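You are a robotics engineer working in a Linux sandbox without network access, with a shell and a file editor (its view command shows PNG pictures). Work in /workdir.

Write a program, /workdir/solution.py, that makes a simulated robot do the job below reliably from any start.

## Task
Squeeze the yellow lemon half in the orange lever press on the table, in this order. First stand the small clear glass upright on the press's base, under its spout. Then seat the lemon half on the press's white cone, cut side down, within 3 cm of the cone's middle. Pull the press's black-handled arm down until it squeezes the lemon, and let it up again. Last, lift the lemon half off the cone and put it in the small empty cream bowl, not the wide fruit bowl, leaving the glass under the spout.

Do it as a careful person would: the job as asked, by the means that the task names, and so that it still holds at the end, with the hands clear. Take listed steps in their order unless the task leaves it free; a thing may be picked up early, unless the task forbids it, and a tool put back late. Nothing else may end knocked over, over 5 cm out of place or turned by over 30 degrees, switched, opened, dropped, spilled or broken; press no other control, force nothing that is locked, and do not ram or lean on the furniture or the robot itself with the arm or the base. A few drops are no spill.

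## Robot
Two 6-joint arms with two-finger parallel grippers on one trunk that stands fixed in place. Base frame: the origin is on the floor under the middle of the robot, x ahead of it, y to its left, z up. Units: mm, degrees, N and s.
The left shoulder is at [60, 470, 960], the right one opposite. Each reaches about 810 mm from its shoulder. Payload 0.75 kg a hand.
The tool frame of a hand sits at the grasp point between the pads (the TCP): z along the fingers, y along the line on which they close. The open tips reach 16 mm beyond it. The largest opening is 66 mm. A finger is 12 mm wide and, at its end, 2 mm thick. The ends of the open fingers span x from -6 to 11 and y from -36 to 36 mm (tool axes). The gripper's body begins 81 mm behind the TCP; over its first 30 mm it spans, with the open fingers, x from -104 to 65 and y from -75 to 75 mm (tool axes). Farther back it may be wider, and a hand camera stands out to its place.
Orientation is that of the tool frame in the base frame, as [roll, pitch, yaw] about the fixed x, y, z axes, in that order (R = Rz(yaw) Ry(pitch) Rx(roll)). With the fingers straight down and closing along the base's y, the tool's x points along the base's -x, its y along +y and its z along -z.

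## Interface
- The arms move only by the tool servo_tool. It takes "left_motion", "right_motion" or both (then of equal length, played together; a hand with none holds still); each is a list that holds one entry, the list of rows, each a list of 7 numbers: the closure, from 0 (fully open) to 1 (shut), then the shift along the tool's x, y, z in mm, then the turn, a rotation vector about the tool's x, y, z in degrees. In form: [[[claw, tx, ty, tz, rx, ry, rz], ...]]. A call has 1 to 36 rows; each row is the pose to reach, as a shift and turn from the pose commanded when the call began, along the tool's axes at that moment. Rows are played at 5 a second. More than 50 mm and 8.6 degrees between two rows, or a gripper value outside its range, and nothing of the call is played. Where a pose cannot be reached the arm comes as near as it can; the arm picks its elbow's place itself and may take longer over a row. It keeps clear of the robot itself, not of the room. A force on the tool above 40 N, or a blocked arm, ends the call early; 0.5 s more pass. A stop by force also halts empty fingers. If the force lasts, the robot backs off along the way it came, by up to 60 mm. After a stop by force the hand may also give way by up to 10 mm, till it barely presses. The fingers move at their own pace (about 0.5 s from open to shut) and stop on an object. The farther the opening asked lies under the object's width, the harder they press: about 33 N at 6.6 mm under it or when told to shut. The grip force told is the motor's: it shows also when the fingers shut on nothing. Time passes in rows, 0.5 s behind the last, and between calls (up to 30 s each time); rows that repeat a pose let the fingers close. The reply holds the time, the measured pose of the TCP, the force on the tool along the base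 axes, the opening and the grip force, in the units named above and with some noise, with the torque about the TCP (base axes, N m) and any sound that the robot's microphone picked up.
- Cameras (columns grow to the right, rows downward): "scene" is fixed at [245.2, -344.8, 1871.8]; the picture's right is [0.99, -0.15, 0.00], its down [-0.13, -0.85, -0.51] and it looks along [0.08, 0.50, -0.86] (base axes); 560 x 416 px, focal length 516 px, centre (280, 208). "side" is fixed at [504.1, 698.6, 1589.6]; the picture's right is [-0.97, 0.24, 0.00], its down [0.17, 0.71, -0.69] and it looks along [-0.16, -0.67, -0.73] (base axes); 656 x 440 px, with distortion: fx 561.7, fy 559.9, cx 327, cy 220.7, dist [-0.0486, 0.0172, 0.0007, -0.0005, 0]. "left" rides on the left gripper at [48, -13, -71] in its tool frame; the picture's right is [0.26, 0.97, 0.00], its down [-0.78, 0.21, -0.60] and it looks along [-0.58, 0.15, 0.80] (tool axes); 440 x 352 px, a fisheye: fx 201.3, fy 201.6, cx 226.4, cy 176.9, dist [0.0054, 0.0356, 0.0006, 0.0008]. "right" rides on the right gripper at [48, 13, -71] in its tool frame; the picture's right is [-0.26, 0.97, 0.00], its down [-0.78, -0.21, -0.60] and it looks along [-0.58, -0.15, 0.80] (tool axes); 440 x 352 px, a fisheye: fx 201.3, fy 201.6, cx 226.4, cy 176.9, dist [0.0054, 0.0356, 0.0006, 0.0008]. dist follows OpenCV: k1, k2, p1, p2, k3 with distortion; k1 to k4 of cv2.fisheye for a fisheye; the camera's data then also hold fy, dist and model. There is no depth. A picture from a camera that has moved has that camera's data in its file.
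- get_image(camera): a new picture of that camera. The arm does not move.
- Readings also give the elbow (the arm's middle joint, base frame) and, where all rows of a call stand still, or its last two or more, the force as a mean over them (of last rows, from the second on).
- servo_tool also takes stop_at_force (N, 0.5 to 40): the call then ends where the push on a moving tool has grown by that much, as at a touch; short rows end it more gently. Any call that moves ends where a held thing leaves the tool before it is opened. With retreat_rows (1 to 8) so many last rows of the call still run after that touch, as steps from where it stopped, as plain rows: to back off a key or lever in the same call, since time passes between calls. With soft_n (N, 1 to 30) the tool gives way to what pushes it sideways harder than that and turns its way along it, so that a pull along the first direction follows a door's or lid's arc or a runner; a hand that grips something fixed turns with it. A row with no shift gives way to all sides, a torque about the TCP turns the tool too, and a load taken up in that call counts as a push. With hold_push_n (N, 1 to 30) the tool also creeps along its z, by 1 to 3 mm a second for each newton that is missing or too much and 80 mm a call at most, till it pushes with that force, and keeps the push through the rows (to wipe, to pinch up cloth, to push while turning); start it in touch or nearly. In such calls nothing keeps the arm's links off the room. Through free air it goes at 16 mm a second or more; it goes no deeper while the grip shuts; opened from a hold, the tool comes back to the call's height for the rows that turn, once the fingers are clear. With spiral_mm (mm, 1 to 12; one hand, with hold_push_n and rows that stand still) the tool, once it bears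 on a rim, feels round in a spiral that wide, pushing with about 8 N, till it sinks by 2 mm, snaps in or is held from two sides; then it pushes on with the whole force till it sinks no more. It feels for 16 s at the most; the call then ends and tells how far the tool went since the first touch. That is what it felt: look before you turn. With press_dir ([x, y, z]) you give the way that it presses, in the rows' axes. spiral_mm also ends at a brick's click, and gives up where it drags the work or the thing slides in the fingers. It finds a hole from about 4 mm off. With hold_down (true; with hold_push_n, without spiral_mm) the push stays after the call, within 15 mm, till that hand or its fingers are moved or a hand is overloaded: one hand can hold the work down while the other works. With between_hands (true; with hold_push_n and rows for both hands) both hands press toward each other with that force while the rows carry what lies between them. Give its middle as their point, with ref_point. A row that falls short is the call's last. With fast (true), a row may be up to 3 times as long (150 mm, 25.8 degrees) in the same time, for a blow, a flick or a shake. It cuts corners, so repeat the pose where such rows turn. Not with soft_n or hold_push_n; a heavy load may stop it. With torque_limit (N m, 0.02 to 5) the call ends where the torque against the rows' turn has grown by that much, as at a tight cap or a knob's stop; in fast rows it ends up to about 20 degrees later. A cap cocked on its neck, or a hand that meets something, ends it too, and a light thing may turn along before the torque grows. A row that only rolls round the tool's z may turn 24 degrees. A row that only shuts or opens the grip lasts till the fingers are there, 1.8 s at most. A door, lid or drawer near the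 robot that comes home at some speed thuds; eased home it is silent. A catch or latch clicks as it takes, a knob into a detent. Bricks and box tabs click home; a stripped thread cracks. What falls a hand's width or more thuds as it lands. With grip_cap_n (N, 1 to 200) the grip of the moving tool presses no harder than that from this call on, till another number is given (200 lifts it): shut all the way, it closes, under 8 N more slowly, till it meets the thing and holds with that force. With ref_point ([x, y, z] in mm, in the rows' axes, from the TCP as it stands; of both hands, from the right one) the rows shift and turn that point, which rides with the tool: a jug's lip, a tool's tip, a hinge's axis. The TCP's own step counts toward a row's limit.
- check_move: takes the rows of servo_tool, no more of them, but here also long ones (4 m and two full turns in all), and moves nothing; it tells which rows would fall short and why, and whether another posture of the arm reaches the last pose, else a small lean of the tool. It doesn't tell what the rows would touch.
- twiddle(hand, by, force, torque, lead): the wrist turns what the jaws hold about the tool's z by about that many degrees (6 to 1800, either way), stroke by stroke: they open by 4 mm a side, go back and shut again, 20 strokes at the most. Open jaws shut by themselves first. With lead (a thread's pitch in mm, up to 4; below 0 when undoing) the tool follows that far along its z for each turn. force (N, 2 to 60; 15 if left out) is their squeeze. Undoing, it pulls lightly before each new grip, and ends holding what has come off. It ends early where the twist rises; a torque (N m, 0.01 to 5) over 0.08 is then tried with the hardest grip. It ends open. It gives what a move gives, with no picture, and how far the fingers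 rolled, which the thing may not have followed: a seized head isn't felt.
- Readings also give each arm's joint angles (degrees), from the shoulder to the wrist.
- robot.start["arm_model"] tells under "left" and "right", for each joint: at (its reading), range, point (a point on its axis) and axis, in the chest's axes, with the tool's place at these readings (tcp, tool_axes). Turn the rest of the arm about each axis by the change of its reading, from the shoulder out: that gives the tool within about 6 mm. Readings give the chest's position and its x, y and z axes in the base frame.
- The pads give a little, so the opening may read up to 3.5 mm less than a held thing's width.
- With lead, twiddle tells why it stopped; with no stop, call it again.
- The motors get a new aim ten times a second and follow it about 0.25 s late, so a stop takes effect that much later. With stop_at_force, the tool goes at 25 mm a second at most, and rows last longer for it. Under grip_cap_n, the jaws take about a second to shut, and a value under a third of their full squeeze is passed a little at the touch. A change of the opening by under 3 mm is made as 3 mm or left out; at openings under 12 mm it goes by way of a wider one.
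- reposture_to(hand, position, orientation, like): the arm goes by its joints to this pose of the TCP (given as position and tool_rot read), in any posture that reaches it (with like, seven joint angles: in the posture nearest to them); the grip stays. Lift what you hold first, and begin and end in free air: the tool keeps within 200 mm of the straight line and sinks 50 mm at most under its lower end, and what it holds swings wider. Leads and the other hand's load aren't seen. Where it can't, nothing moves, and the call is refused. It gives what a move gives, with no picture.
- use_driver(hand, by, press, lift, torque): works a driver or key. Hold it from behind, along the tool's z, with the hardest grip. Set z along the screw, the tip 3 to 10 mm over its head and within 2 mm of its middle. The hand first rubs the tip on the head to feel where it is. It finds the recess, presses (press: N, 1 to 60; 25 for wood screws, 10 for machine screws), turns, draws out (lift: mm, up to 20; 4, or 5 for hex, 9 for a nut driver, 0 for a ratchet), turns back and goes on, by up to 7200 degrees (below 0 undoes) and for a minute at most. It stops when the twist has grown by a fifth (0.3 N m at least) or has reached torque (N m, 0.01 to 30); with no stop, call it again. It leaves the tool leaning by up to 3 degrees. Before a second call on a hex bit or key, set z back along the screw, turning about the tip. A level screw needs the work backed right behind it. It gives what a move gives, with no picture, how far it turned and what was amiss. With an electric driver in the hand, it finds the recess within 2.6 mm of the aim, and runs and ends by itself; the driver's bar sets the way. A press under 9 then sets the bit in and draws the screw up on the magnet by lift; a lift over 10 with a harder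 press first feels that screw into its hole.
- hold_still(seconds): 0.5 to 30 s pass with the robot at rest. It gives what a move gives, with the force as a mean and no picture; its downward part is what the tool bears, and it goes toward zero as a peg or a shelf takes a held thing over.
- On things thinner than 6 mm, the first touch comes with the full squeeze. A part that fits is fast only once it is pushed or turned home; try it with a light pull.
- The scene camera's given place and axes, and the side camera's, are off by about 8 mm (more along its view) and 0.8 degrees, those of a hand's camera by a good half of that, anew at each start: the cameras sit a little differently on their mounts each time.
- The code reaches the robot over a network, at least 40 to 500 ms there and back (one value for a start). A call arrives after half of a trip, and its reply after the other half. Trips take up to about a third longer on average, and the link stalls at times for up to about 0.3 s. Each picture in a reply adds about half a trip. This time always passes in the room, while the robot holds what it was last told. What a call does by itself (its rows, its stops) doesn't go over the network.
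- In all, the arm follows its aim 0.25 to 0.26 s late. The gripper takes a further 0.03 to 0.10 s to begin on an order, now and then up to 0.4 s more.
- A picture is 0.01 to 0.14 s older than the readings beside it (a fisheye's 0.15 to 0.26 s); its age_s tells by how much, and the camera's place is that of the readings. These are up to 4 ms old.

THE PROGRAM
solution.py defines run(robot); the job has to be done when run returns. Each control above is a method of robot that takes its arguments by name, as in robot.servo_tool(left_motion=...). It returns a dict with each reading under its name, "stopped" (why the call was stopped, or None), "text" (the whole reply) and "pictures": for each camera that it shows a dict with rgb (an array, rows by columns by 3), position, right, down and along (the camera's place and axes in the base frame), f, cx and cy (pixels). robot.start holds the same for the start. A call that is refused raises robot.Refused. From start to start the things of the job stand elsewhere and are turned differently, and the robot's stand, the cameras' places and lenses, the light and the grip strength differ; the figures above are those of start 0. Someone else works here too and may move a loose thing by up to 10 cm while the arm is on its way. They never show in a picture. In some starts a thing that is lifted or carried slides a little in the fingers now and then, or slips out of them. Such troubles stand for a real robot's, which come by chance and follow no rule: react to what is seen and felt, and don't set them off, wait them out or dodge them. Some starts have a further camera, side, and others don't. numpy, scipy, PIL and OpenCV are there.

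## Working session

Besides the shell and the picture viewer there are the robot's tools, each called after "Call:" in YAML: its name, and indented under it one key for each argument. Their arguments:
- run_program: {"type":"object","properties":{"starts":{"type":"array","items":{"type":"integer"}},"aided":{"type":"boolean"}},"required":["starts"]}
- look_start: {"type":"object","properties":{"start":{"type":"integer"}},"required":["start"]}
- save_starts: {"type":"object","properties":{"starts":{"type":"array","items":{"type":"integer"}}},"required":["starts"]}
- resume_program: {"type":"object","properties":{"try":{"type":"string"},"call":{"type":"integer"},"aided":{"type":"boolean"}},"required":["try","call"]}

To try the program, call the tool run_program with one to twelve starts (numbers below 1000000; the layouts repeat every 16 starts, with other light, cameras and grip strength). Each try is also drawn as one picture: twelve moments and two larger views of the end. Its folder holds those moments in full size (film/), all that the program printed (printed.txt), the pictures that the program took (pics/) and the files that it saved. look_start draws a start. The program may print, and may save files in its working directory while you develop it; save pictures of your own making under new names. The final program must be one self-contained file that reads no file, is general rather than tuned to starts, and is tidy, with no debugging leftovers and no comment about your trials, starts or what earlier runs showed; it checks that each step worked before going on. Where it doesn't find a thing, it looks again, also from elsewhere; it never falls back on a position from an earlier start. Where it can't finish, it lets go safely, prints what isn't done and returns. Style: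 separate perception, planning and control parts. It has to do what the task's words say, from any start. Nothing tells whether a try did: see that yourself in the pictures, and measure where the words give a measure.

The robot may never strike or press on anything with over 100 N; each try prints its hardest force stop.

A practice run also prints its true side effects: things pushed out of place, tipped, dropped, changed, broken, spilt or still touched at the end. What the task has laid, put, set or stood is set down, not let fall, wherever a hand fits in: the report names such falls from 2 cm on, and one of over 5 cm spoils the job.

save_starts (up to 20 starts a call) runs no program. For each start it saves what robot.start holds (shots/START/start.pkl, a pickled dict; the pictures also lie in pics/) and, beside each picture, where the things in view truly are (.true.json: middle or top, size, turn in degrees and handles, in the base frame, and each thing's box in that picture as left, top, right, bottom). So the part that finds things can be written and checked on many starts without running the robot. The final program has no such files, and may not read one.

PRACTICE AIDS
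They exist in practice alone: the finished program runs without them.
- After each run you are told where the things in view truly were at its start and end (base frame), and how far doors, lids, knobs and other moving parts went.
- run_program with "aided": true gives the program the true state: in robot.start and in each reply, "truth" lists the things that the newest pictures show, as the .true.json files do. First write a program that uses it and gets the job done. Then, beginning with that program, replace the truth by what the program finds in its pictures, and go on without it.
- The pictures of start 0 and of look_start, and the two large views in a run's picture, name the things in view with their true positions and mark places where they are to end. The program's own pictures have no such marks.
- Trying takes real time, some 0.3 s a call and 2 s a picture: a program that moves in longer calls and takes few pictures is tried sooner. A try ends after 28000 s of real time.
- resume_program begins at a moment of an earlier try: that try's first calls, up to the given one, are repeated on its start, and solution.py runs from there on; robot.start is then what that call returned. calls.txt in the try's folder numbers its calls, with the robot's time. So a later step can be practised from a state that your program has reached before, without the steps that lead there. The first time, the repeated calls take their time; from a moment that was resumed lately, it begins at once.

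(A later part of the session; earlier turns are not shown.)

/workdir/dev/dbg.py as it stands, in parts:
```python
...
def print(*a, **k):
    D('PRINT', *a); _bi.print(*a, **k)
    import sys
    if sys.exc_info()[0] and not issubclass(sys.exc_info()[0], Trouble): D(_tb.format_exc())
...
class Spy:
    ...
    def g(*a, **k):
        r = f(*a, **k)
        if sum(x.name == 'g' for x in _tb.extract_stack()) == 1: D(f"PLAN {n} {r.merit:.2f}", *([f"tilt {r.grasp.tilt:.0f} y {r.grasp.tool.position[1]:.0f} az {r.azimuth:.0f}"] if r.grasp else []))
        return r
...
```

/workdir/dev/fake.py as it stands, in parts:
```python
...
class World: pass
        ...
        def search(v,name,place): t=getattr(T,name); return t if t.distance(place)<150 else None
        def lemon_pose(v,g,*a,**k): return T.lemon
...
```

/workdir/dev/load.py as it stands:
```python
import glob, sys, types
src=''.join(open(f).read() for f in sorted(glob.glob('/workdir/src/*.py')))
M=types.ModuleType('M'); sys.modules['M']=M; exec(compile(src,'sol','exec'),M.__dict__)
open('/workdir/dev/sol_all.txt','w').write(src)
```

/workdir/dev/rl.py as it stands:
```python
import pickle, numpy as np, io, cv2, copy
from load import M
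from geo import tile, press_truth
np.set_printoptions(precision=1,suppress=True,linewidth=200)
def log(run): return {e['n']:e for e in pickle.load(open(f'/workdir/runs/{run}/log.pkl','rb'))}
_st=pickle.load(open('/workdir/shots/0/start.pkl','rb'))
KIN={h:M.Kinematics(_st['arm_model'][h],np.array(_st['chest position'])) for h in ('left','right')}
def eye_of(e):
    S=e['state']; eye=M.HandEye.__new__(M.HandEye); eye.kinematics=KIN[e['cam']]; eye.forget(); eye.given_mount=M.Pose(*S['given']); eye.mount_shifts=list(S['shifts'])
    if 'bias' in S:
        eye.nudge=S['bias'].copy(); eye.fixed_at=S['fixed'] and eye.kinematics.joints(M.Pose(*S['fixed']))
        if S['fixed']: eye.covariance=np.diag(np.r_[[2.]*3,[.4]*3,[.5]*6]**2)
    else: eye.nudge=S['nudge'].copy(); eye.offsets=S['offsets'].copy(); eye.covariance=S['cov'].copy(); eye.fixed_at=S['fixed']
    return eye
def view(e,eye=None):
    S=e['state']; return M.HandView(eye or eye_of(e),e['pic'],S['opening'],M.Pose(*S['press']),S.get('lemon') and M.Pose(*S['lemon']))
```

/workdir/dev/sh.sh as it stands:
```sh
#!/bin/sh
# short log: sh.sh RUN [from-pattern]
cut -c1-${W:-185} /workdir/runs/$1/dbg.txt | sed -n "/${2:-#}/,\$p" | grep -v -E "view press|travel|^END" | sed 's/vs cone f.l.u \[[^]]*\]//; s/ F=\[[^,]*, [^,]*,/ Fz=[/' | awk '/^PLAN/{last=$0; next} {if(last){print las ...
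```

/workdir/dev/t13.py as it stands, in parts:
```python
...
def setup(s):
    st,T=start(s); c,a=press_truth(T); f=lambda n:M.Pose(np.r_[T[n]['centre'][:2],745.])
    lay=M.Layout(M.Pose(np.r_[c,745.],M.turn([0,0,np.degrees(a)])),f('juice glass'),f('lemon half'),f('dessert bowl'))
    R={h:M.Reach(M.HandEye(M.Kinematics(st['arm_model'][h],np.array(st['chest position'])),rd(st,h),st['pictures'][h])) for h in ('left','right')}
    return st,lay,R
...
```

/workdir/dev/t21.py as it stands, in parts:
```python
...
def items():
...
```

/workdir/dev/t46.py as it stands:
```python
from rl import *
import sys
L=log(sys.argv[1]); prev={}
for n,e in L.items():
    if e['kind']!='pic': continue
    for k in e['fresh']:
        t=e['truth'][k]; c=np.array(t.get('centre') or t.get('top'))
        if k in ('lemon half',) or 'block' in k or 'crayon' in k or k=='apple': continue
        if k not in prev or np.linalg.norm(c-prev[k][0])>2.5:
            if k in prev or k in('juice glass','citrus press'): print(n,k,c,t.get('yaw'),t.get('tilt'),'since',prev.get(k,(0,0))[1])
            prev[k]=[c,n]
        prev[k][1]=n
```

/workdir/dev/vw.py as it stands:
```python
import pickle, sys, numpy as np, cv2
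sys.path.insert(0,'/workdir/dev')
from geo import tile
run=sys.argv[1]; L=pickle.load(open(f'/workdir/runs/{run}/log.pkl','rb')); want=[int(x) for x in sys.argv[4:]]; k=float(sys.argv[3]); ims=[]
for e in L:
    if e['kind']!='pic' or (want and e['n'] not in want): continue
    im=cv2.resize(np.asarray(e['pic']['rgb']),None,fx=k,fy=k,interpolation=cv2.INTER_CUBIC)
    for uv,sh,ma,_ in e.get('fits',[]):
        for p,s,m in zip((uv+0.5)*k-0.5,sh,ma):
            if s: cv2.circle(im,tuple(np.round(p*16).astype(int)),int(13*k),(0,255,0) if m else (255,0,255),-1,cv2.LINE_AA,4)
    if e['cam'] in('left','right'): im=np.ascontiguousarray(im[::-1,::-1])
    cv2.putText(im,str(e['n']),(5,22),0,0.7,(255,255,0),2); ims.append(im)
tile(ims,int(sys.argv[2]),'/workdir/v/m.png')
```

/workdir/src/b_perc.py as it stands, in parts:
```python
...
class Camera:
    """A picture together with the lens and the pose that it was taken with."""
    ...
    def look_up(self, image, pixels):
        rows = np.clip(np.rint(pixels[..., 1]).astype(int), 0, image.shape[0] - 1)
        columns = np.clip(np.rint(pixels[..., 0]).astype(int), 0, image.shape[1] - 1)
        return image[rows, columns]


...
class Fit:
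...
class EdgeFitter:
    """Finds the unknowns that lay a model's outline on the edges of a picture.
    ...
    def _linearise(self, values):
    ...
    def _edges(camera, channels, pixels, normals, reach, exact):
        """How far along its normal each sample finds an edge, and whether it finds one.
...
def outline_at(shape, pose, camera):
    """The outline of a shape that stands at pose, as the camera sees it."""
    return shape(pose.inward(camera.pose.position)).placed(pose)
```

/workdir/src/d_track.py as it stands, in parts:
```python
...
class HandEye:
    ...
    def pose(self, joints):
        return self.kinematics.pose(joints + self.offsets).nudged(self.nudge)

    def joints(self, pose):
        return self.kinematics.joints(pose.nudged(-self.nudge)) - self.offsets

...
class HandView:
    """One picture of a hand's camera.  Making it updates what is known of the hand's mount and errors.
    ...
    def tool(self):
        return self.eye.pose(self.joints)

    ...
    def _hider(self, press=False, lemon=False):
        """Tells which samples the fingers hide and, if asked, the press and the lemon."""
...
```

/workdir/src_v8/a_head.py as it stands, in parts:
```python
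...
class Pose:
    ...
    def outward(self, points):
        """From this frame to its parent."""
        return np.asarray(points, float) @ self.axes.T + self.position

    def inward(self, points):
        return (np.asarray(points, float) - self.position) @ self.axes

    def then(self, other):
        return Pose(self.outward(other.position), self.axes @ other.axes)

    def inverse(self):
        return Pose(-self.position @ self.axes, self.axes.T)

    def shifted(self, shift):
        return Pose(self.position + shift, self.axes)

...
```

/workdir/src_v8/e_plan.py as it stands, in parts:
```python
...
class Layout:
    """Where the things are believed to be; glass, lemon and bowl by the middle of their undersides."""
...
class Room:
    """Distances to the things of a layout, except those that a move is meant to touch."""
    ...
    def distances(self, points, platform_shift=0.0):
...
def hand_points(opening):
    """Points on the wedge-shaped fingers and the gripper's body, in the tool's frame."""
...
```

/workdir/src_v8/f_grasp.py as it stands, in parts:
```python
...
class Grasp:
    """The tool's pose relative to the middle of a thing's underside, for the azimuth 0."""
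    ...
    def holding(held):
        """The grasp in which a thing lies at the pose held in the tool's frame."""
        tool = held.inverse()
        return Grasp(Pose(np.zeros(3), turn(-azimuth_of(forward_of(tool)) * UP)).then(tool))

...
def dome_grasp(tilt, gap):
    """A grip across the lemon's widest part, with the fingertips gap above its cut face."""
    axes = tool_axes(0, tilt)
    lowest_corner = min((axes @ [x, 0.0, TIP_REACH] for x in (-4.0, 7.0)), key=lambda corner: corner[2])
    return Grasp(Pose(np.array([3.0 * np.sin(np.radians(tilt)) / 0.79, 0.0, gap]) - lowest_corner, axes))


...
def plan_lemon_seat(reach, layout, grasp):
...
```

```bash
cd /workdir/dev; cat > t60.py <<'EOF'
from rl import *
L=log('026_start331'); v=view(L[53]); r=v.search('lemon',M.Pose(np.array([425.1,-46.4,745.])))
P=L[53]['truth']; print('moved upright lemon ->', r and (r.position, r.overturned), 'true', P['lemon half']['centre'])
L=log('025_start202')
for n,e in L.items():
    if e['kind']=='pic' and e['cam']=='left' and 58<n<66 and 'state' in e:
        v=view(e); r=v.search('lemon',M.Pose(np.array([297.,287.,745.]))); print(n, r and (r.position, r.overturned), e['truth']['lemon half']['centre'], e['truth']['lemon half']['tilt'])
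EOF
python3 t60.py; cd ..; python3 dev/t46.py 027_start331 | tail -8; grep -E "STEP|PRINT" runs/027_start331/dbg.txt | tr '\n' ';'; echo; dev/sh.sh 027_start359 "STEP seat_lemon" | cut -c1-190 | head -62
```

```text
moved upright lemon -> (array([346.4, -74. , 745. ]), np.False_) true [328.0, -57.0, 763.0]
59 (array([300.3, 294.2, 780.9]), np.True_) [316.0, 290.0, 763.0] 180
61 (array([300.4, 293.1, 781.4]), np.True_) [316.0, 290.0, 763.0] 180
63 None [316.0, 290.0, 763.0] 180
65 (array([299.7, 292.2, 782.4]), np.True_) [316.0, 290.0, 763.0] 180
73 citrus press arm [ 582.  100. 1098.] None None since 71
75 reamer cone [543. 100. 914.] None None since 73
75 juice glass [427. 105. 809.] -133.0 1 since 73
75 juice spout stand [423. 100. 763.] -90.0 None since 73
88 reamer cone [540. 100. 914.] None None since 83
88 juice glass [426. 105. 806.] -133.0 0 since 83
88 citrus press arm [ 578.  100. 1098.] None None since 83
88 juice spout stand [423. 100. 760.] -90.0 None since 83
STEP look_around;STEP stand_glass;STEP stand_glass;STEP seat_lemon;STEP squeeze_lemon;STEP keep_glass_under_spout;STEP find_again glass;STEP _stroke;STEP bowl_lemon;STEP keep_glass_under_spout;STEP find_again glass;
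STEP seat_lemon
PLAN plan_lemon_pick -1.00
STEP _shift_lemon
PLAN plan_lemon_pick 0.98 tilt 4 y 0 az -135
     locate lemon 53/54 shift=[-0.1 -2.1 -0.8] -> [287.1  25.5 745. ] | true [295.0, 44.0, 763.0] tilt 0 err [ 0.1 -2.1  0. ]
  #27 t=69.5 l _come_near.move r6 p=[305.1, 48.8, 794.6] Fz=[ 3.8] w=65.8 gf=0.1  
     locate lemon 50/53 shift=[-0.  -0.3 -0.7] -> [287.1  25.2 745. ] | true [295.0, 44.0, 763.0] tilt 0 err [ 0.1 -2.4  0. ]
  #29 t=71.9 l take_lemon.move r7 p=[288.3, 32.4, 763.1] Fz=[ 4.7] w=65.8 gf=0.1  
  #30 t=74.3 l take_lemon.grip r6 p=[288.1, 31.6, 763.1] Fz=[ 3.9] w=55.2 gf=17.2  
  #31 t=76.4 l take_lemon.move r7 p=[295.6, 39.2, 791.9] Fz=[ -7.4] w=55.2 gf=16.9  
     lemon_pose x1 43/48 held [ 6.8 -0.  17.9] lean f/l [-0.8  0.3]  | true [303.0, 51.0, 792.0] tilt 1 err [ 0.1 -3.   0.1]
PLAN plan_lemon_lay 0.98 tilt -0 y -0 az -9
     lemon_pose x1 43/46 held [ 6.7  0.  18.3] lean f/l [3.3 0. ]  | true [414.0, 335.0, 893.0] tilt 4 err [-0.1 -1.8  0.1]
  #36 t=89.6 l lay_lemon.move r10 p=[485.7, 420.5, 829.7] Fz=[ 3.5] w=55.2 gf=17.1  
  #37 t=92.4 l lay_lemon.move r11 p=[482.9, 419.7, 770.2] Fz=[ 15.7] w=54.6 gf=18.4  
  #38 t=93.2 l lay_lemon.relax r1 p=[482.7, 419.5, 770.3] Fz=[ -1.8] w=54.6 gf=18.4  
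  #39 t=94.7 l lay_lemon.open_to r3 p=[482.6, 418.7, 770.3] Fz=[ -4.7] w=65.5 gf=0.0  
  #40 t=98.7 l lay_lemon.move r17 p=[423.9, 331.8, 891.0] Fz=[ -4.5] w=65.5 gf=0.0  
     locate lemon 42/44 shift=[-4.7  1.1  0.9] -> [457.3 407.1 745. ] | true [474.0, 422.0, 763.0] tilt 0 err [-1.3 -1.9  0. ]
STEP seat_lemon
PLAN plan_lemon_pick 0.78 tilt 44 y 0 az -60
     locate lemon 55/55 shift=[0.1 1.6 0.5] -> [457.4 408.7 745. ] | true [474.0, 422.0, 763.0] tilt 0 err [-1.3 -0.3  0. ]
  #44 t=107.6 l _come_near.move r6 p=[455.6, 449.9, 790.2] Fz=[ 6.5] w=65.5 gf=0.0  
     locate lemon 54/54 shift=[-0.  -0.8  0.2] -> [457.3 407.9 745. ] | true [474.0, 422.0, 763.0] tilt 0 err [-1.3 -1.1  0. ]
  #46 t=110.3 l take_lemon.move r7 p=[467.0, 431.9, 760.5] Fz=[ 10.6] w=64.7 gf=0.1  
  #47 t=112.5 l take_lemon.grip r6 p=[469.3, 431.2, 759.5] Fz=[ 7.0] w=56.0 gf=17.8  
  #48 t=115.6 l take_lemon.move r7 p=[465.4, 442.0, 792.0] Fz=[ 0.1] w=21.8 gf=0.6 STOP stopped in row 7 (left hand): the held thing left the tool; the commanded pose is now t
PRINT seat_lemon: the left arm was stopped: stopped in row 7 (left hand): the held thing left the tool; the commanded pose is now the measured one
  #49 t=117.4 l _free_hands.grip r6 p=[466.9, 441.3, 793.9] Fz=[ 1.7] w=0.0 gf=9.6  
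  #50 t=119.0 l _free_hands.open_to r3 p=[466.0, 442.0, 792.7] Fz=[ 2.5] w=66.1 gf=0.0  
STEP find_again lemon
     lemon_pose x1 2/55 None | true [473.0, 433.0, 763.0] tilt 0
     lemon_pose x24 3/56 None | true [473.0, 433.0, 763.0] tilt 0
  #54 picture scene
STEP seat_lemon
PLAN plan_lemon_pick 0.91 tilt 52 y 0 az -60
     locate lemon 55/55 shift=[-0.4  1.9 -0.5] -> [455.6 419.9 745. ] | true [473.0, 433.0, 763.0] tilt 0 err [-1.8  0.   0. ]
  #57 t=139.7 l _come_near.move r6 p=[453.8, 463.9, 790.1] Fz=[ 4.8] w=66.1 gf=0.0  
     locate lemon 54/54 shift=[ 1.5 -0.4 -0.2] -> [457.1 419.5 745. ] | true [473.0, 433.0, 763.0] tilt 0 err [-0.4 -0.4  0. ]
  #59 t=142.2 l take_lemon.move r7 p=[466.3, 443.8, 756.7] Fz=[ 10.4] w=66.1 gf=0.3  
  #60 t=144.5 l take_lemon.grip r6 p=[467.5, 442.9, 757.0] Fz=[ 9.5] w=55.4 gf=18.2  
  #61 t=146.5 l take_lemon.move r7 p=[464.8, 451.9, 786.1] Fz=[ -11.8] w=55.4 gf=18.0  
     lemon_pose x1 38/46 held [ 8.7  0.2 15.7] lean f/l [-0.4  0.8]  | true [473.0, 442.0, 792.0] tilt 0 err [-0.1 -1.1  0.1]
PLAN plan_lemon_seat 0.91 tilt 52 y -0 az 0
     lemon_pose x1 39/46 held [ 9.1  0.5 15.5] lean f/l [ 0.1 -2.1]  | true [413.0, 205.0, 987.0] tilt 2 err [-0.1  0.2  0.4]
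  #66 t=159.0 l seat_lemon.move r8 p=[477.8, 193.0, 960.7] Fz=[ 1.4] w=55.4 gf=18.2  
     lemon_pose x1 25/47 None | true [491.0, 201.0, 961.0] tilt 1
     lemon_pose x1 25/47 None | true [491.0, 201.0, 961.0] tilt 1
     cone_top 57/57 f/l/u [0. 0. 0.] 
  #68 t=162.5 l _balance_lemon.ease_to r10 p=[478.0, 191.9, 957.2] Fz=[ 1.7] w=55.2 gf=17.0  
     lemon_pose x1 19/46 None | true [491.0, 200.0, 958.0] tilt 1
     lemon_pose x1 19/46 None | true [491.0, 200.0, 958.0] tilt 1
     cone_top 56/58 f/l/u [0. 0. 0.] 
  #70 t=166.0 l _balance_lemon.ease_to r10 p=[476.1, 192.0, 958.0] Fz=[ 1.6] w=55.2 gf=17.8  
     lemon_pose x1 25/46 None | true [489.0, 200.0, 958.0] tilt 1
     lemon_pose x1 24/46 None | true [489.0, 200.0, 958.0] tilt 1
     cone_top 56/58 f/l/u [ 0.1  0.  -0.1] 
  #72 t=169.2 l _balance_lemon.ease_to r10 p=[476.6, 192.4, 957.4] Fz=[ 2.1] w=55.2 gf=17.8  
     lemon_pose x1 25/46 None | true [490.0, 200.0, 958.0] tilt 1
     lemon_pose x1 26/47 None | true [490.0, 200.0, 958.0] tilt 1
     cone_top 56/58 f/l/u [-0.  -0.   0.1] 
  #74 t=172.5 l _balance_lemon.ease_to r10 p=[476.9, 193.9, 956.2] Fz=[ 1.1] w=55.2 gf=18.0  
```

```bash
cd /workdir; dev/sh.sh 027_start359 "#74 t=172" | cut -c1-170 | head -50; echo ------; dev/sh.sh 027_start331 "STEP seat_lemon" | cut -c1-170 | head -62; python3 dev/vw.py 027_start359 3 1.0 65 67 69 71 73 75
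```

```text
  #74 t=172.5 l _balance_lemon.ease_to r10 p=[476.9, 193.9, 956.2] Fz=[ 1.1] w=55.2 gf=18.0  
     lemon_pose x1 22/46 None | true [490.0, 201.0, 957.0] tilt 1
     lemon_pose x1 21/45 None | true [490.0, 201.0, 957.0] tilt 1
     cone_top 54/57 f/l/u [ 0.1  0.  -0.1] 
  #76 t=176.0 l _balance_lemon.ease_to r10 p=[477.2, 191.8, 958.9] Fz=[ 1.7] w=55.2 gf=17.6  
     lemon_pose x1 23/46 None | true [490.0, 200.0, 960.0] tilt 1
     lemon_pose x1 23/46 None | true [490.0, 200.0, 960.0] tilt 1
     cone_top 57/58 f/l/u [ 0. -0.  0.] 
  #78 t=179.4 l _balance_lemon.ease_to r10 p=[476.4, 192.2, 958.4] Fz=[ 1.4] w=55.2 gf=18.0  
     lemon_pose x1 22/46 None | true [490.0, 200.0, 959.0] tilt 1
     lemon_pose x1 24/47 None | true [490.0, 200.0, 959.0] tilt 1
     cone_top 56/58 f/l/u [0. 0. 0.] 
  #80 t=182.9 l _balance_lemon.ease_to r10 p=[476.9, 192.7, 958.7] Fz=[ 3.3] w=55.2 gf=18.0  
     lemon_pose x1 25/46 None | true [490.0, 200.0, 959.0] tilt 1
     lemon_pose x1 25/46 None | true [490.0, 200.0, 959.0] tilt 1
     cone_top 56/58 f/l/u [ 0.1  0.  -0. ] 
  #82 t=186.2 l _balance_lemon.ease_to r10 p=[477.4, 191.9, 958.1] Fz=[ 1.4] w=55.2 gf=17.5  
     lemon_pose x1 26/46 None | true [490.0, 200.0, 959.0] tilt 1
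     lemon_pose x1 26/46 None | true [490.0, 200.0, 959.0] tilt 1
     cone_top 56/58 f/l/u [0. 0. 0.] 
  #84 t=189.4 l _balance_lemon.ease_to r10 p=[476.6, 192.2, 957.4] Fz=[ 1.7] w=55.2 gf=17.9  
     lemon_pose x1 27/46 None | true [490.0, 200.0, 958.0] tilt 1
     lemon_pose x1 27/46 None | true [490.0, 200.0, 958.0] tilt 1
     cone_top 56/58 f/l/u [0. 0. 0.] 
  #86 t=192.8 l _balance_lemon.ease_to r10 p=[476.1, 192.1, 956.7] Fz=[ 0.5] w=55.2 gf=18.3  
     lemon_pose x1 23/46 None | true [489.0, 200.0, 957.0] tilt 1
     lemon_pose x1 24/46 None | true [489.0, 200.0, 957.0] tilt 1
     cone_top 56/58 f/l/u [ 0.1  0.  -0.1] 
  #88 t=196.2 l _balance_lemon.ease_to r10 p=[477.0, 192.7, 956.8] Fz=[ 1.1] w=55.2 gf=17.5  
     lemon_pose x1 26/46 None | true [490.0, 200.0, 958.0] tilt 1
     lemon_pose x1 27/46 None | true [490.0, 200.0, 958.0] tilt 1
     cone_top 56/58 f/l/u [0.  0.  0.1] 
  #90 t=199.4 l _balance_lemon.ease_to r10 p=[476.0, 193.1, 957.3] Fz=[ 1.2] w=55.2 gf=17.4  
     lemon_pose x1 25/46 None | true [489.0, 201.0, 957.0] tilt 1
     lemon_pose x1 25/46 None | true [489.0, 201.0, 957.0] tilt 1
     cone_top 54/57 f/l/u [ 0.1 -0.  -0.1] 
  #92 t=202.6 l _balance_lemon.ease_to r10 p=[476.5, 192.3, 956.8] Fz=[ 0.8] w=55.2 gf=17.7  
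     lemon_pose x1 40/46 held [ 9.2  0.6 15.8] lean f/l [ 0.4 -0.5]  | true [489.0, 200.0, 957.0] tilt 1 err [ 0.7 -0.2  0.8]
     cone_top 56/58 f/l/u [0. 0. 0.] 
  #94 t=204.8 l _balance_lemon.nod r5 p=[476.5, 192.2, 950.0] Fz=[ 3.0] w=55.2 gf=17.7  
     lemon_pose x1 41/46 held [ 8.7  0.8 16.2] lean f/l [ 0.1 -0.7]  | true [490.0, 200.0, 951.0] tilt 1 err [0.4 0.3 0.3]
     cone_top 53/58 f/l/u [ 0.1 -0.  -0. ] 
  #96 t=206.3 l seat_lemon.relax r1 p=[477.1, 192.3, 950.9] Fz=[ -1.6] w=55.2 gf=17.5  
  #97 t=207.5 l seat_lemon.open_to r3 p=[477.7, 192.1, 951.4] Fz=[ -0.8] w=66.1 gf=0.1  
  #98 t=209.7 l seat_lemon.nod r8 p=[477.0, 191.7, 968.2] Fz=[ -4.8] w=66.1 gf=0.2  
  #99 t=212.0 l seat_lemon.move r8 p=[407.3, 190.8, 1002.4] Fz=[ -2.3] w=66.1 gf=0.0  
     lemon_pose x1 56/56 held [ 10.6   4.6 100.9] lean f/l [-0.5  0. ]  | true [490.0, 200.0, 951.0] tilt 0 err [-1.2 -0.2  0.6]
STEP squeeze_lemon
STEP keep_glass_under_spout
STEP find_again glass
------
STEP seat_lemon
PLAN plan_lemon_pick 0.63 tilt 44 y 0 az 10
     locate lemon 55/55 shift=[1.  0.7 0.3] -> [434.3 -43.4 745. ] | true [417.0, -28.0, 763.0] tilt 0 err [ 0.7 -0.4  0. ]
  #50 t=105.8 l _come_near.move r6 p=[388.2, -33.1, 795.7] Fz=[ 5.2] w=65.5 gf=0.1  
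     locate lemon 53/53 shift=[-0.4  0.7 -1. ] -> [433.9 -42.7 745. ] | true [417.0, -28.0, 763.0] tilt 0 err [0.3 0.3 0. ]
  #52 t=108.5 l take_lemon.move r7 p=[409.7, -28.0, 760.9] Fz=[ 6.6] w=65.5 gf=0.1  
  #53 t=110.8 l take_lemon.grip r6 p=[411.2, -28.5, 761.4] Fz=[ 5.2] w=54.7 gf=17.4  
  #54 t=112.9 l take_lemon.move r7 p=[401.5, -28.8, 789.8] Fz=[ -10.3] w=54.7 gf=16.6  
     lemon_pose x1 44/45 held [10.2  0.4 15.8] lean f/l [-0.2  0.2]  | true [408.0, -29.0, 792.0] tilt 0 err [ 0.8  1.2 -1.6]
PLAN plan_lemon_seat 0.86 tilt 44 y -1 az 0
     lemon_pose x1 45/47 held [10.6 -0.1 16.7] lean f/l [-9.9  1. ]  | true [458.0, 101.0, 993.0] tilt 10 err [ 1.4 -0.4 -0.5]
  #58 t=120.6 l seat_lemon.move r9 p=[533.1, 96.9, 971.4] Fz=[ -5.5] w=54.7 gf=15.9  
     lemon_pose x1 47/48 held [10.3  0.2 16.5] lean f/l [-0.7 -0.7]  | true [535.0, 97.0, 969.0] tilt 1 err [-0.8  0.4 -0.7]
     cone_top 53/53 f/l/u [ 0.1  0.  -0.2] 
  #60 t=124.1 l _balance_lemon.ease_to r10 p=[535.9, 94.4, 956.1] Fz=[ 1.9] w=54.7 gf=16.4  
     lemon_pose x1 47/48 held [10.2  0.2 16.7] lean f/l [ 0.1 -0.4]  | true [538.0, 95.0, 953.0] tilt 1 err [-0.5 -0.4  0.3]
     cone_top 50/50 f/l/u [ 0.  0. -0.] 
  #62 t=127.7 l _balance_lemon.ease_to r11 p=[538.2, 96.1, 953.1] Fz=[ 0.4] w=54.7 gf=16.3  
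     lemon_pose x1 47/48 held [10.1  0.2 16.6] lean f/l [-0.3 -0.2]  | true [540.0, 96.0, 950.0] tilt 0 err [-0.4  0.2  0.9]
     cone_top 51/51 f/l/u [0.1 0.  0. ] 
  #64 t=131.3 l _balance_lemon.ease_to r11 p=[537.6, 97.4, 953.3] Fz=[ 3.2] w=54.7 gf=15.7  
     lemon_pose x1 47/48 held [10.   0.3 16.8] lean f/l [-0.4 -0.6]  | true [539.0, 98.0, 951.0] tilt 1 err [ 0.2 -0.4 -0.2]
     cone_top 50/50 f/l/u [ 0.1  0.  -0. ] 
  #66 t=135.0 l _balance_lemon.ease_to r11 p=[538.3, 98.2, 953.9] Fz=[ 0.7] w=54.7 gf=15.9  
     lemon_pose x1 46/48 held [10.   0.3 16.8] lean f/l [-0.  -0.3]  | true [540.0, 98.0, 951.0] tilt 1 err [-0.8  0.3 -0.2]
     cone_top 51/51 f/l/u [0.1 0.  0. ] 
  #68 t=138.5 l _balance_lemon.ease_to r11 p=[536.9, 99.6, 954.6] Fz=[ -3.8] w=54.7 gf=16.0  
     lemon_pose x1 47/48 held [ 9.9  0.3 16.8] lean f/l [ 0.5 -0.5]  | true [538.0, 100.0, 952.0] tilt 1 err [ 0.4 -0.3 -0.6]
     cone_top 50/50 f/l/u [ 0. -0.  0.] 
  #70 t=141.9 l _balance_lemon.ease_to r10 p=[537.2, 99.3, 954.7] Fz=[ -2.5] w=54.7 gf=16.0  
     lemon_pose x1 48/48 held [ 9.9  0.3 16.8] lean f/l [ 0.4 -0.1]  | true [539.0, 99.0, 952.0] tilt 1 err [-0.6  0.5 -0.7]
     cone_top 50/50 f/l/u [ 0.1 -0.  -0. ] 
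  #72 t=145.2 l _balance_lemon.ease_to r10 p=[538.9, 99.7, 957.4] Fz=[ -2.5] w=54.7 gf=15.7  
     lemon_pose x1 47/48 held [10.   0.3 16.8] lean f/l [ 0.4 -0.2]  | true [540.0, 100.0, 954.0] tilt 1 err [-0.2 -0.2 -0.4]
     cone_top 50/50 f/l/u [ 0.1  0.  -0.1] 
  #74 t=148.5 l _balance_lemon.ease_to r10 p=[540.1, 99.0, 958.7] Fz=[ 1.4] w=54.7 gf=15.8  
     lemon_pose x1 47/48 held [10.2  0.2 16.6] lean f/l [0.5 0.3]  | true [542.0, 99.0, 955.0] tilt 1 err [-1.   0.2 -0.5]
     cone_top 51/51 f/l/u [ 0.1  0.  -0. ] 
  #76 t=151.8 l _balance_lemon.ease_to r10 p=[540.8, 100.8, 956.3] Fz=[ 0.3] w=54.7 gf=16.1  
     lemon_pose x1 47/48 held [10.   0.2 16.7] lean f/l [-0.2 -0.1]  | true [542.0, 101.0, 953.0] tilt 0 err [-0.4 -0.2 -0.5]
     cone_top 51/51 f/l/u [ 0.1  0.  -0.1] 
  #78 t=153.9 l _balance_lemon.nod r3 p=[541.0, 100.3, 956.2] Fz=[ 5.5] w=54.7 gf=15.7  
     lemon_pose x1 47/48 held [10.1  0.2 16.7] lean f/l [-0.2  0.2]  | true [543.0, 100.0, 953.0] tilt 0 err [-1.3  0.3 -0.5]
     cone_top 52/52 f/l/u [ 0.1  0.  -0. ] 
  #80 t=155.8 l _balance_lemon.nod r3 p=[541.0, 100.3, 955.9] Fz=[ 3.4] w=54.7 gf=15.8  
     lemon_pose x1 47/48 held [10.1  0.3 16.7] lean f/l [-0.3  0.1]  | true [542.0, 100.0, 953.0] tilt 0 err [-0.3  0.3 -0.6]
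     cone_top 52/52 f/l/u [0. 0. 0.] 
  #82 t=157.8 l _balance_lemon.nod r3 p=[541.1, 100.4, 955.6] Fz=[ 3.3] w=54.7 gf=16.1  
     lemon_pose x1 47/48 held [10.   0.2 16.7] lean f/l [-0.5  0.3]  | true [542.0, 100.0, 953.0] tilt 0 err [-0.3  0.4 -0.9]
     cone_top 52/52 f/l/u [ 0.1  0.  -0. ] 
  #84 t=159.4 l seat_lemon.relax r1 p=[540.9, 100.7, 955.5] Fz=[ -4.3] w=54.7 gf=15.4  
  #85 t=160.9 l seat_lemon.open_to r3 p=[540.7, 100.4, 955.6] Fz=[ -5.6] w=65.9 gf=0.0  
  #86 t=163.2 l seat_lemon.nod r8 p=[539.6, 100.8, 956.3] Fz=[ -14.2] w=65.9 gf=0.0  
  #87 t=165.5 l seat_lemon.move r8 p=[475.7, 111.3, 988.3] Fz=[ -0.4] w=65.9 gf=0.0  
     lemon_pose x1 55/55 held [-22.2  -7.6  79.4] lean f/l [ 0.2 -0. ]  | true [540.0, 101.0, 951.0] tilt 0 err [-0.8 -0.3  0.1]
STEP squeeze_lemon
STEP keep_glass_under_spout
STEP find_again glass
     locate glass 54/76 shift=[ 3.7  2.3 -0.2] -> [439.5  87.4 760.5] | true [426.0, 105.0, 806.0] tilt 0 err [ 0.7 -2.9 -0.5]
PLAN plan_lever 0.95 tilt 180 y -6 az 0
     lemon_pose x1 53/54 held [-228.4   90.1   57.6] lean f/l [ 0.6 -0. ]  | true [540.0, 101.0, 951.0] tilt 0 err [0.9 0.9 0.7]
  #94 t=182.1 l pull_lever.move r7 p=[565.7, 105.4, 1188.1] Fz=[ -7.4] w=65.9 gf=0.1  
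```

View /workdir/v/m.png

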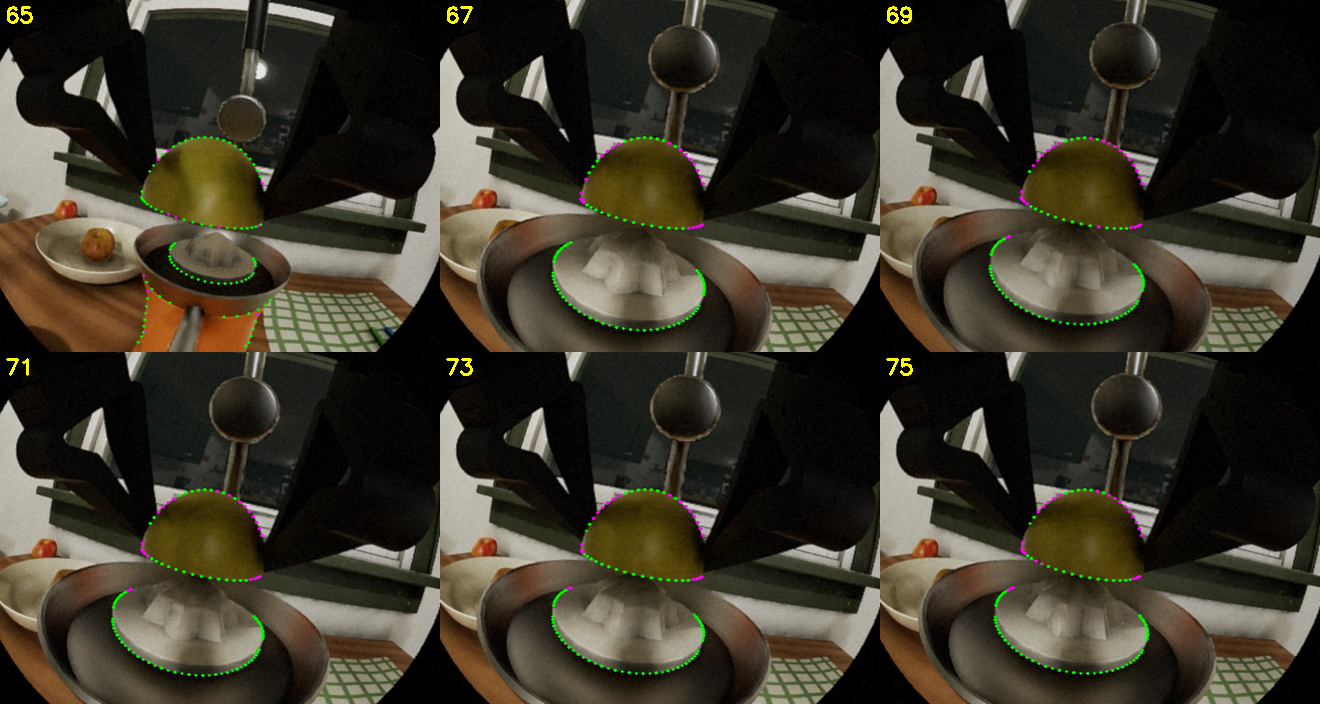

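```bash
cd /workdir/dev; cat > t61.py <<'EOF'
from rl import *
from t13 import setup
L=log('027_start331')
for n in (55,57,59,73,83):
    e=L[n]; tool=M.Pose(*e['tool']); lay=M.Layout(M.Pose(*e['state']['press'])); lem=M.Pose(*e['lemon'][:2])
    pts=tool.outward(M.hand_points(55))
    d=M.Room(lay,('table','platform','plate','body','funnel','cone','spout','post')).distances(pts)
    print(n,'grasp tilt %.1f'%M.Grasp.holding(tool.inverse().then(lem)).tilt,'lever clearance %.1f'%d.min(),'at',M.hand_points(55)[d.argmin()])
for s in (11,7,10,6):
    st,lay,R=setup(s); lay.glass=lay.stand; o=f'{s}:'
    for t in (30,34,36,38,40,44,48,52,56,60,64,68):
        p=M.plan_lemon_seat(R['left'],lay,M.dome_grasp(t,1.5)); o+=f' t{t} {p.merit:.2f}/{p.azimuth:.0f}'
    print(o)
# why the dark lemon fails
L=log('027_start359')
for n in (69,79):
    e=L[n]; v=view(e); S=e['state']; g=v.tool.then(M.Pose(*S['lemon'])); cam=v.camera
    f=M.EdgeFitter(lambda x:(cam,M.outline_at(M.lemon_outline,g.shifted(x),cam)),[1,1,1],v._hider(press=True))
    c,ch,px,nr,sh,_=f._linearise(np.zeros(3))
    for ex in (False,True):
        off,found=f._edges(c,ch,px,nr,2.0,ex); print(n,ex,'found',(found&sh).sum(),'/',sh.sum(),'lit',(c.look_up(c.lit,px-2*nr)&sh).sum())
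    print(' inner max rgb',c.look_up(c.rgb.max(2),px-2*nr)[sh].astype(int)); print(' yellow in',c.look_up(c.channels[2],px-3*nr)[sh].astype(int)); print(' yellow out',c.look_up(c.channels[2],px+3*nr)[sh].astype(int))
EOF
python3 t61.py
```

```text
55 grasp tilt 44.1 lever clearance 201.2 at [-112.   25.  -93.]
57 grasp tilt 34.5 lever clearance 81.5 at [-112.    8.  -93.]
59 grasp tilt 33.9 lever clearance -3.8 at [-112.    8.  -93.]
73 grasp tilt 33.3 lever clearance -6.7 at [-112.    8.  -93.]
83 grasp tilt 33.2 lever clearance -5.4 at [-112.    8.  -93.]
11: t30 -0.58/130 t34 -0.58/130 t36 0.23/0 t38 0.43/0 t40 0.59/0 t44 0.87/0 t48 0.96/-20 t52 0.93/-10 t56 0.94/-60 t60 0.94/-60 t64 0.94/-60 t68 0.94/-60
7: t30 -0.59/130 t34 -0.59/130 t36 0.23/0 t38 0.43/0 t40 0.60/0 t44 0.88/0 t48 0.94/-10 t52 0.94/-10 t56 0.94/-10 t60 0.94/-10 t64 0.96/-50 t68 0.96/-50
10: t30 -0.60/130 t34 -0.60/130 t36 0.08/10 t38 0.36/10 t40 0.55/0 t44 0.85/0 t48 0.95/-10 t52 0.95/-10 t56 0.95/-10 t60 0.93/-10 t64 0.95/-10 t68 0.95/-50
6: t30 -0.57/130 t34 -0.57/130 t36 0.19/0 t38 0.41/0 t40 0.57/0 t44 0.85/0 t48 0.94/-20 t52 0.94/-20 t56 0.94/-20 t60 0.94/-20 t64 0.94/-20 t68 0.95/-60
69 False found 17 / 45 lit 45
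69 True found 39 / 45 lit 45
 inner max rgb [ 95  38  41  28  76  69 102  95  98  91  84  84  85  91  86  79  68  74  58  45  72  63  45 114  97  89  74  62  66  69  73  68  71  76  75  78  71  73  80  77  74  67  63  57  55]
 yellow in [17 13  9  7  7 13 16 21 26 23 22 23 18 21 21 14 12 15 10  4  2 -2  1 16 15 19 21 20 21 27 27 28 25 27 21 26 21 25 31 26 28 25 19 19 16]
 yellow out [14  2 -1  6  0  2  0  3  1  0  4  1  6  3 14  8  4 -1  5  4  2 -2  0 13 12 12  8  4  7  3  4  8  4  1  7  6  3  4  7  4 11 14  9 11 15]
79 False found 21 / 45 lit 45
79 True found 43 / 45 lit 45
 inner max rgb [105  45  50  35  76  79 108 109 105  96  92  92  91  89  94  90  80  82  61  58  75  65  44 117 106  98  77  71  74  77  81  80  75  84  78  85  75  81  92  89  83  83  73  68  68]
 yellow in [17 12 11  8 11  9 19 23 25 25 23 24 23 21 22 20 15 14  9  4  6  4  4 21 25 21 25 18 26 25 28 29 24 25 25 30 29 28 30 32 29 23 22 17 18]
 yellow out [14  1  0  2  3  2  2  4  3  3  1  3  6  7 14  0  5  2  3  3  3  5  1 11 13  6  1  6  6  8  7  6  7  3  1  9  4  7  4  7 14 15 15 16 15]
```

```bash
cd /workdir; for d in runs/01[5-9]_* runs/02[5-7]_*; do n=$(grep -c "lemon_pose x1 .*None" $d/dbg.txt); [ $n -gt 0 ] && echo "$d $n: $(grep "lemon_pose x1 .*None" $d/dbg.txt | awk '{print $3}' | head -8 | tr '\n' ' ')"; done; echo; for d in runs/01[5-9]_* runs/02[5-7]_*; do grep "locate lemon .*None" $d/dbg.txt | awk -v d=$d '{print d,$3}'; done | tr '\n' ';'; echo; for d in runs/01[5-9]_* runs/02[5-7]_*; do echo -n "$(grep -c '_balance_lemon' $d/dbg.txt) "; done
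cat > dev/t62.py <<'EOF'
# coarse share of every held-lemon / on-cone picture, for variants of the yellow channel
from rl import *
import glob,sys,functools
base=M.Camera.__init__
def variant(k):
    def init(self,p):
        base(self,p)
        if k: self.channels[2]*=np.clip(k/(cv2.blur(self.rgb.max(2),(5,5))+20),1,2.2)
    return init
res={k:[] for k in (0,160,200)}
for d in sorted(glob.glob('/workdir/runs/02[67]_*')):
    L=log(d.split('/')[-1]); es=[e for e in L.values() if e['kind']=='pic' and 'state' in e and e['state']['lemon'] and 46<e['state']['opening']<63 and e['state']['lemon'][0]@e['state']['lemon'][0]<900]
    for e in es[::3]:
        S=e['state']; row=[]
        for k in res:
            M.Camera.__init__=variant(k)
            v=M.HandView.__new__(M.HandView); v.eye=eye_of(e); v.opening=S['opening']; v.press=M.Pose(*S['press']); v.lemon=M.Pose(*S['lemon']); v.picture=M.Camera(e['pic']); v.read=v.picture.pose.then(v.eye.given_mount.inverse()); v.joints=v.eye.kinematics.joints(v.read)
            sh=[]; ag=M.Fit.agrees; M.Fit.agrees=lambda f,*a:(sh.append(f.share),True)[1]
            r=v.lemon_pose([v.tool.then(v.lemon)]); M.Fit.agrees=ag
            res[k].append(np.r_[sh[0],v.tool.inward(r.position),v.tool.axes.T@r.axes[:,2]*57.3])
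np.set_printoptions(precision=2)
for k,r in res.items():
    r=np.array(r); dd=np.abs(r-np.array(res[0]))[:,1:]
    print(k,len(r),'share pct',np.percentile(r[:,0],[0,2,5,10,25,50]),'diff95',np.percentile(dd,95,axis=0),'max',dd.max(0))
EOF
cd dev; OMP_NUM_THREADS=1 python3 t62.py
```

```text
runs/015_start26 2: 26/49 26/49 
runs/015_start27 1: 3/44 
runs/019_start110 2: 26/45 26/44 
runs/019_start151 3: 3/55 22/50 23/50 
runs/019_start32 1: 2/55 
runs/019_start33 1: 0/55 
runs/019_start34 3: 0/55 26/49 26/50 
runs/019_start35 2: 26/46 26/46 
runs/019_start38 2: 29/49 29/49 
runs/025_start202 4: 2/55 12/52 9/45 10/45 
runs/026_start321 4: 20/48 21/48 28/48 28/48 
runs/026_start324 2: 25/49 25/49 
runs/026_start328 2: 13/117 30/77 
runs/026_start331 1: 7/54 
runs/027_start350 1: 8/54 
runs/027_start356 2: 27/50 27/50 
runs/027_start359 27: 2/55 25/47 25/47 19/46 19/46 25/46 24/46 25/46 

runs/015_start23 22/55;runs/019_start151 26/54;runs/019_start32 0/55;runs/019_start32 0/56;runs/025_start202 17/55;runs/025_start202 15/56;runs/025_start202 14/56;runs/026_start328 0/53;runs/026_start328 0/55;runs/026_start328 0/55;runs/026_start328 40/56;runs/026_start331 0/53;runs/026_start331 0/55;runs/026_start331 0/55;runs/026_start331 20/20;runs/027_start347 0/7;runs/027_start350 3/54;runs/027_start350 1/55;runs/027_start350 1/55;runs/027_start363 13/13;
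5 4 12 8 31 6 4 9 7 7 4 4 3 7 7 6 4 4 5 5 7 8 8 6 8 3 7 4 4 3 11 4 4 7 5 3 5 3 4 7 0 6 12 5 6 8 4 6 6 4 6 14 8 5 0 112 share pct [0.42 0.52 0.57 0.67 0.82 0.89] diff95 [0. 0. 0. 0. 0. 0.] max [0. 0. 0. 0. 0. 0.]
160 112 share pct [0.62 0.63 0.67 0.76 0.83 0.89] diff95 [0.03 0.03 0.04 0.04 0.05 0.03] max [0.17 0.37 0.38 0.91 0.7  0.15]
200 112 share pct [0.62 0.66 0.74 0.78 0.84 0.89] diff95 [0.03 0.03 0.04 0.05 0.07 0.03] max [0.17 0.1  0.09 0.91 0.13 0.13]
```

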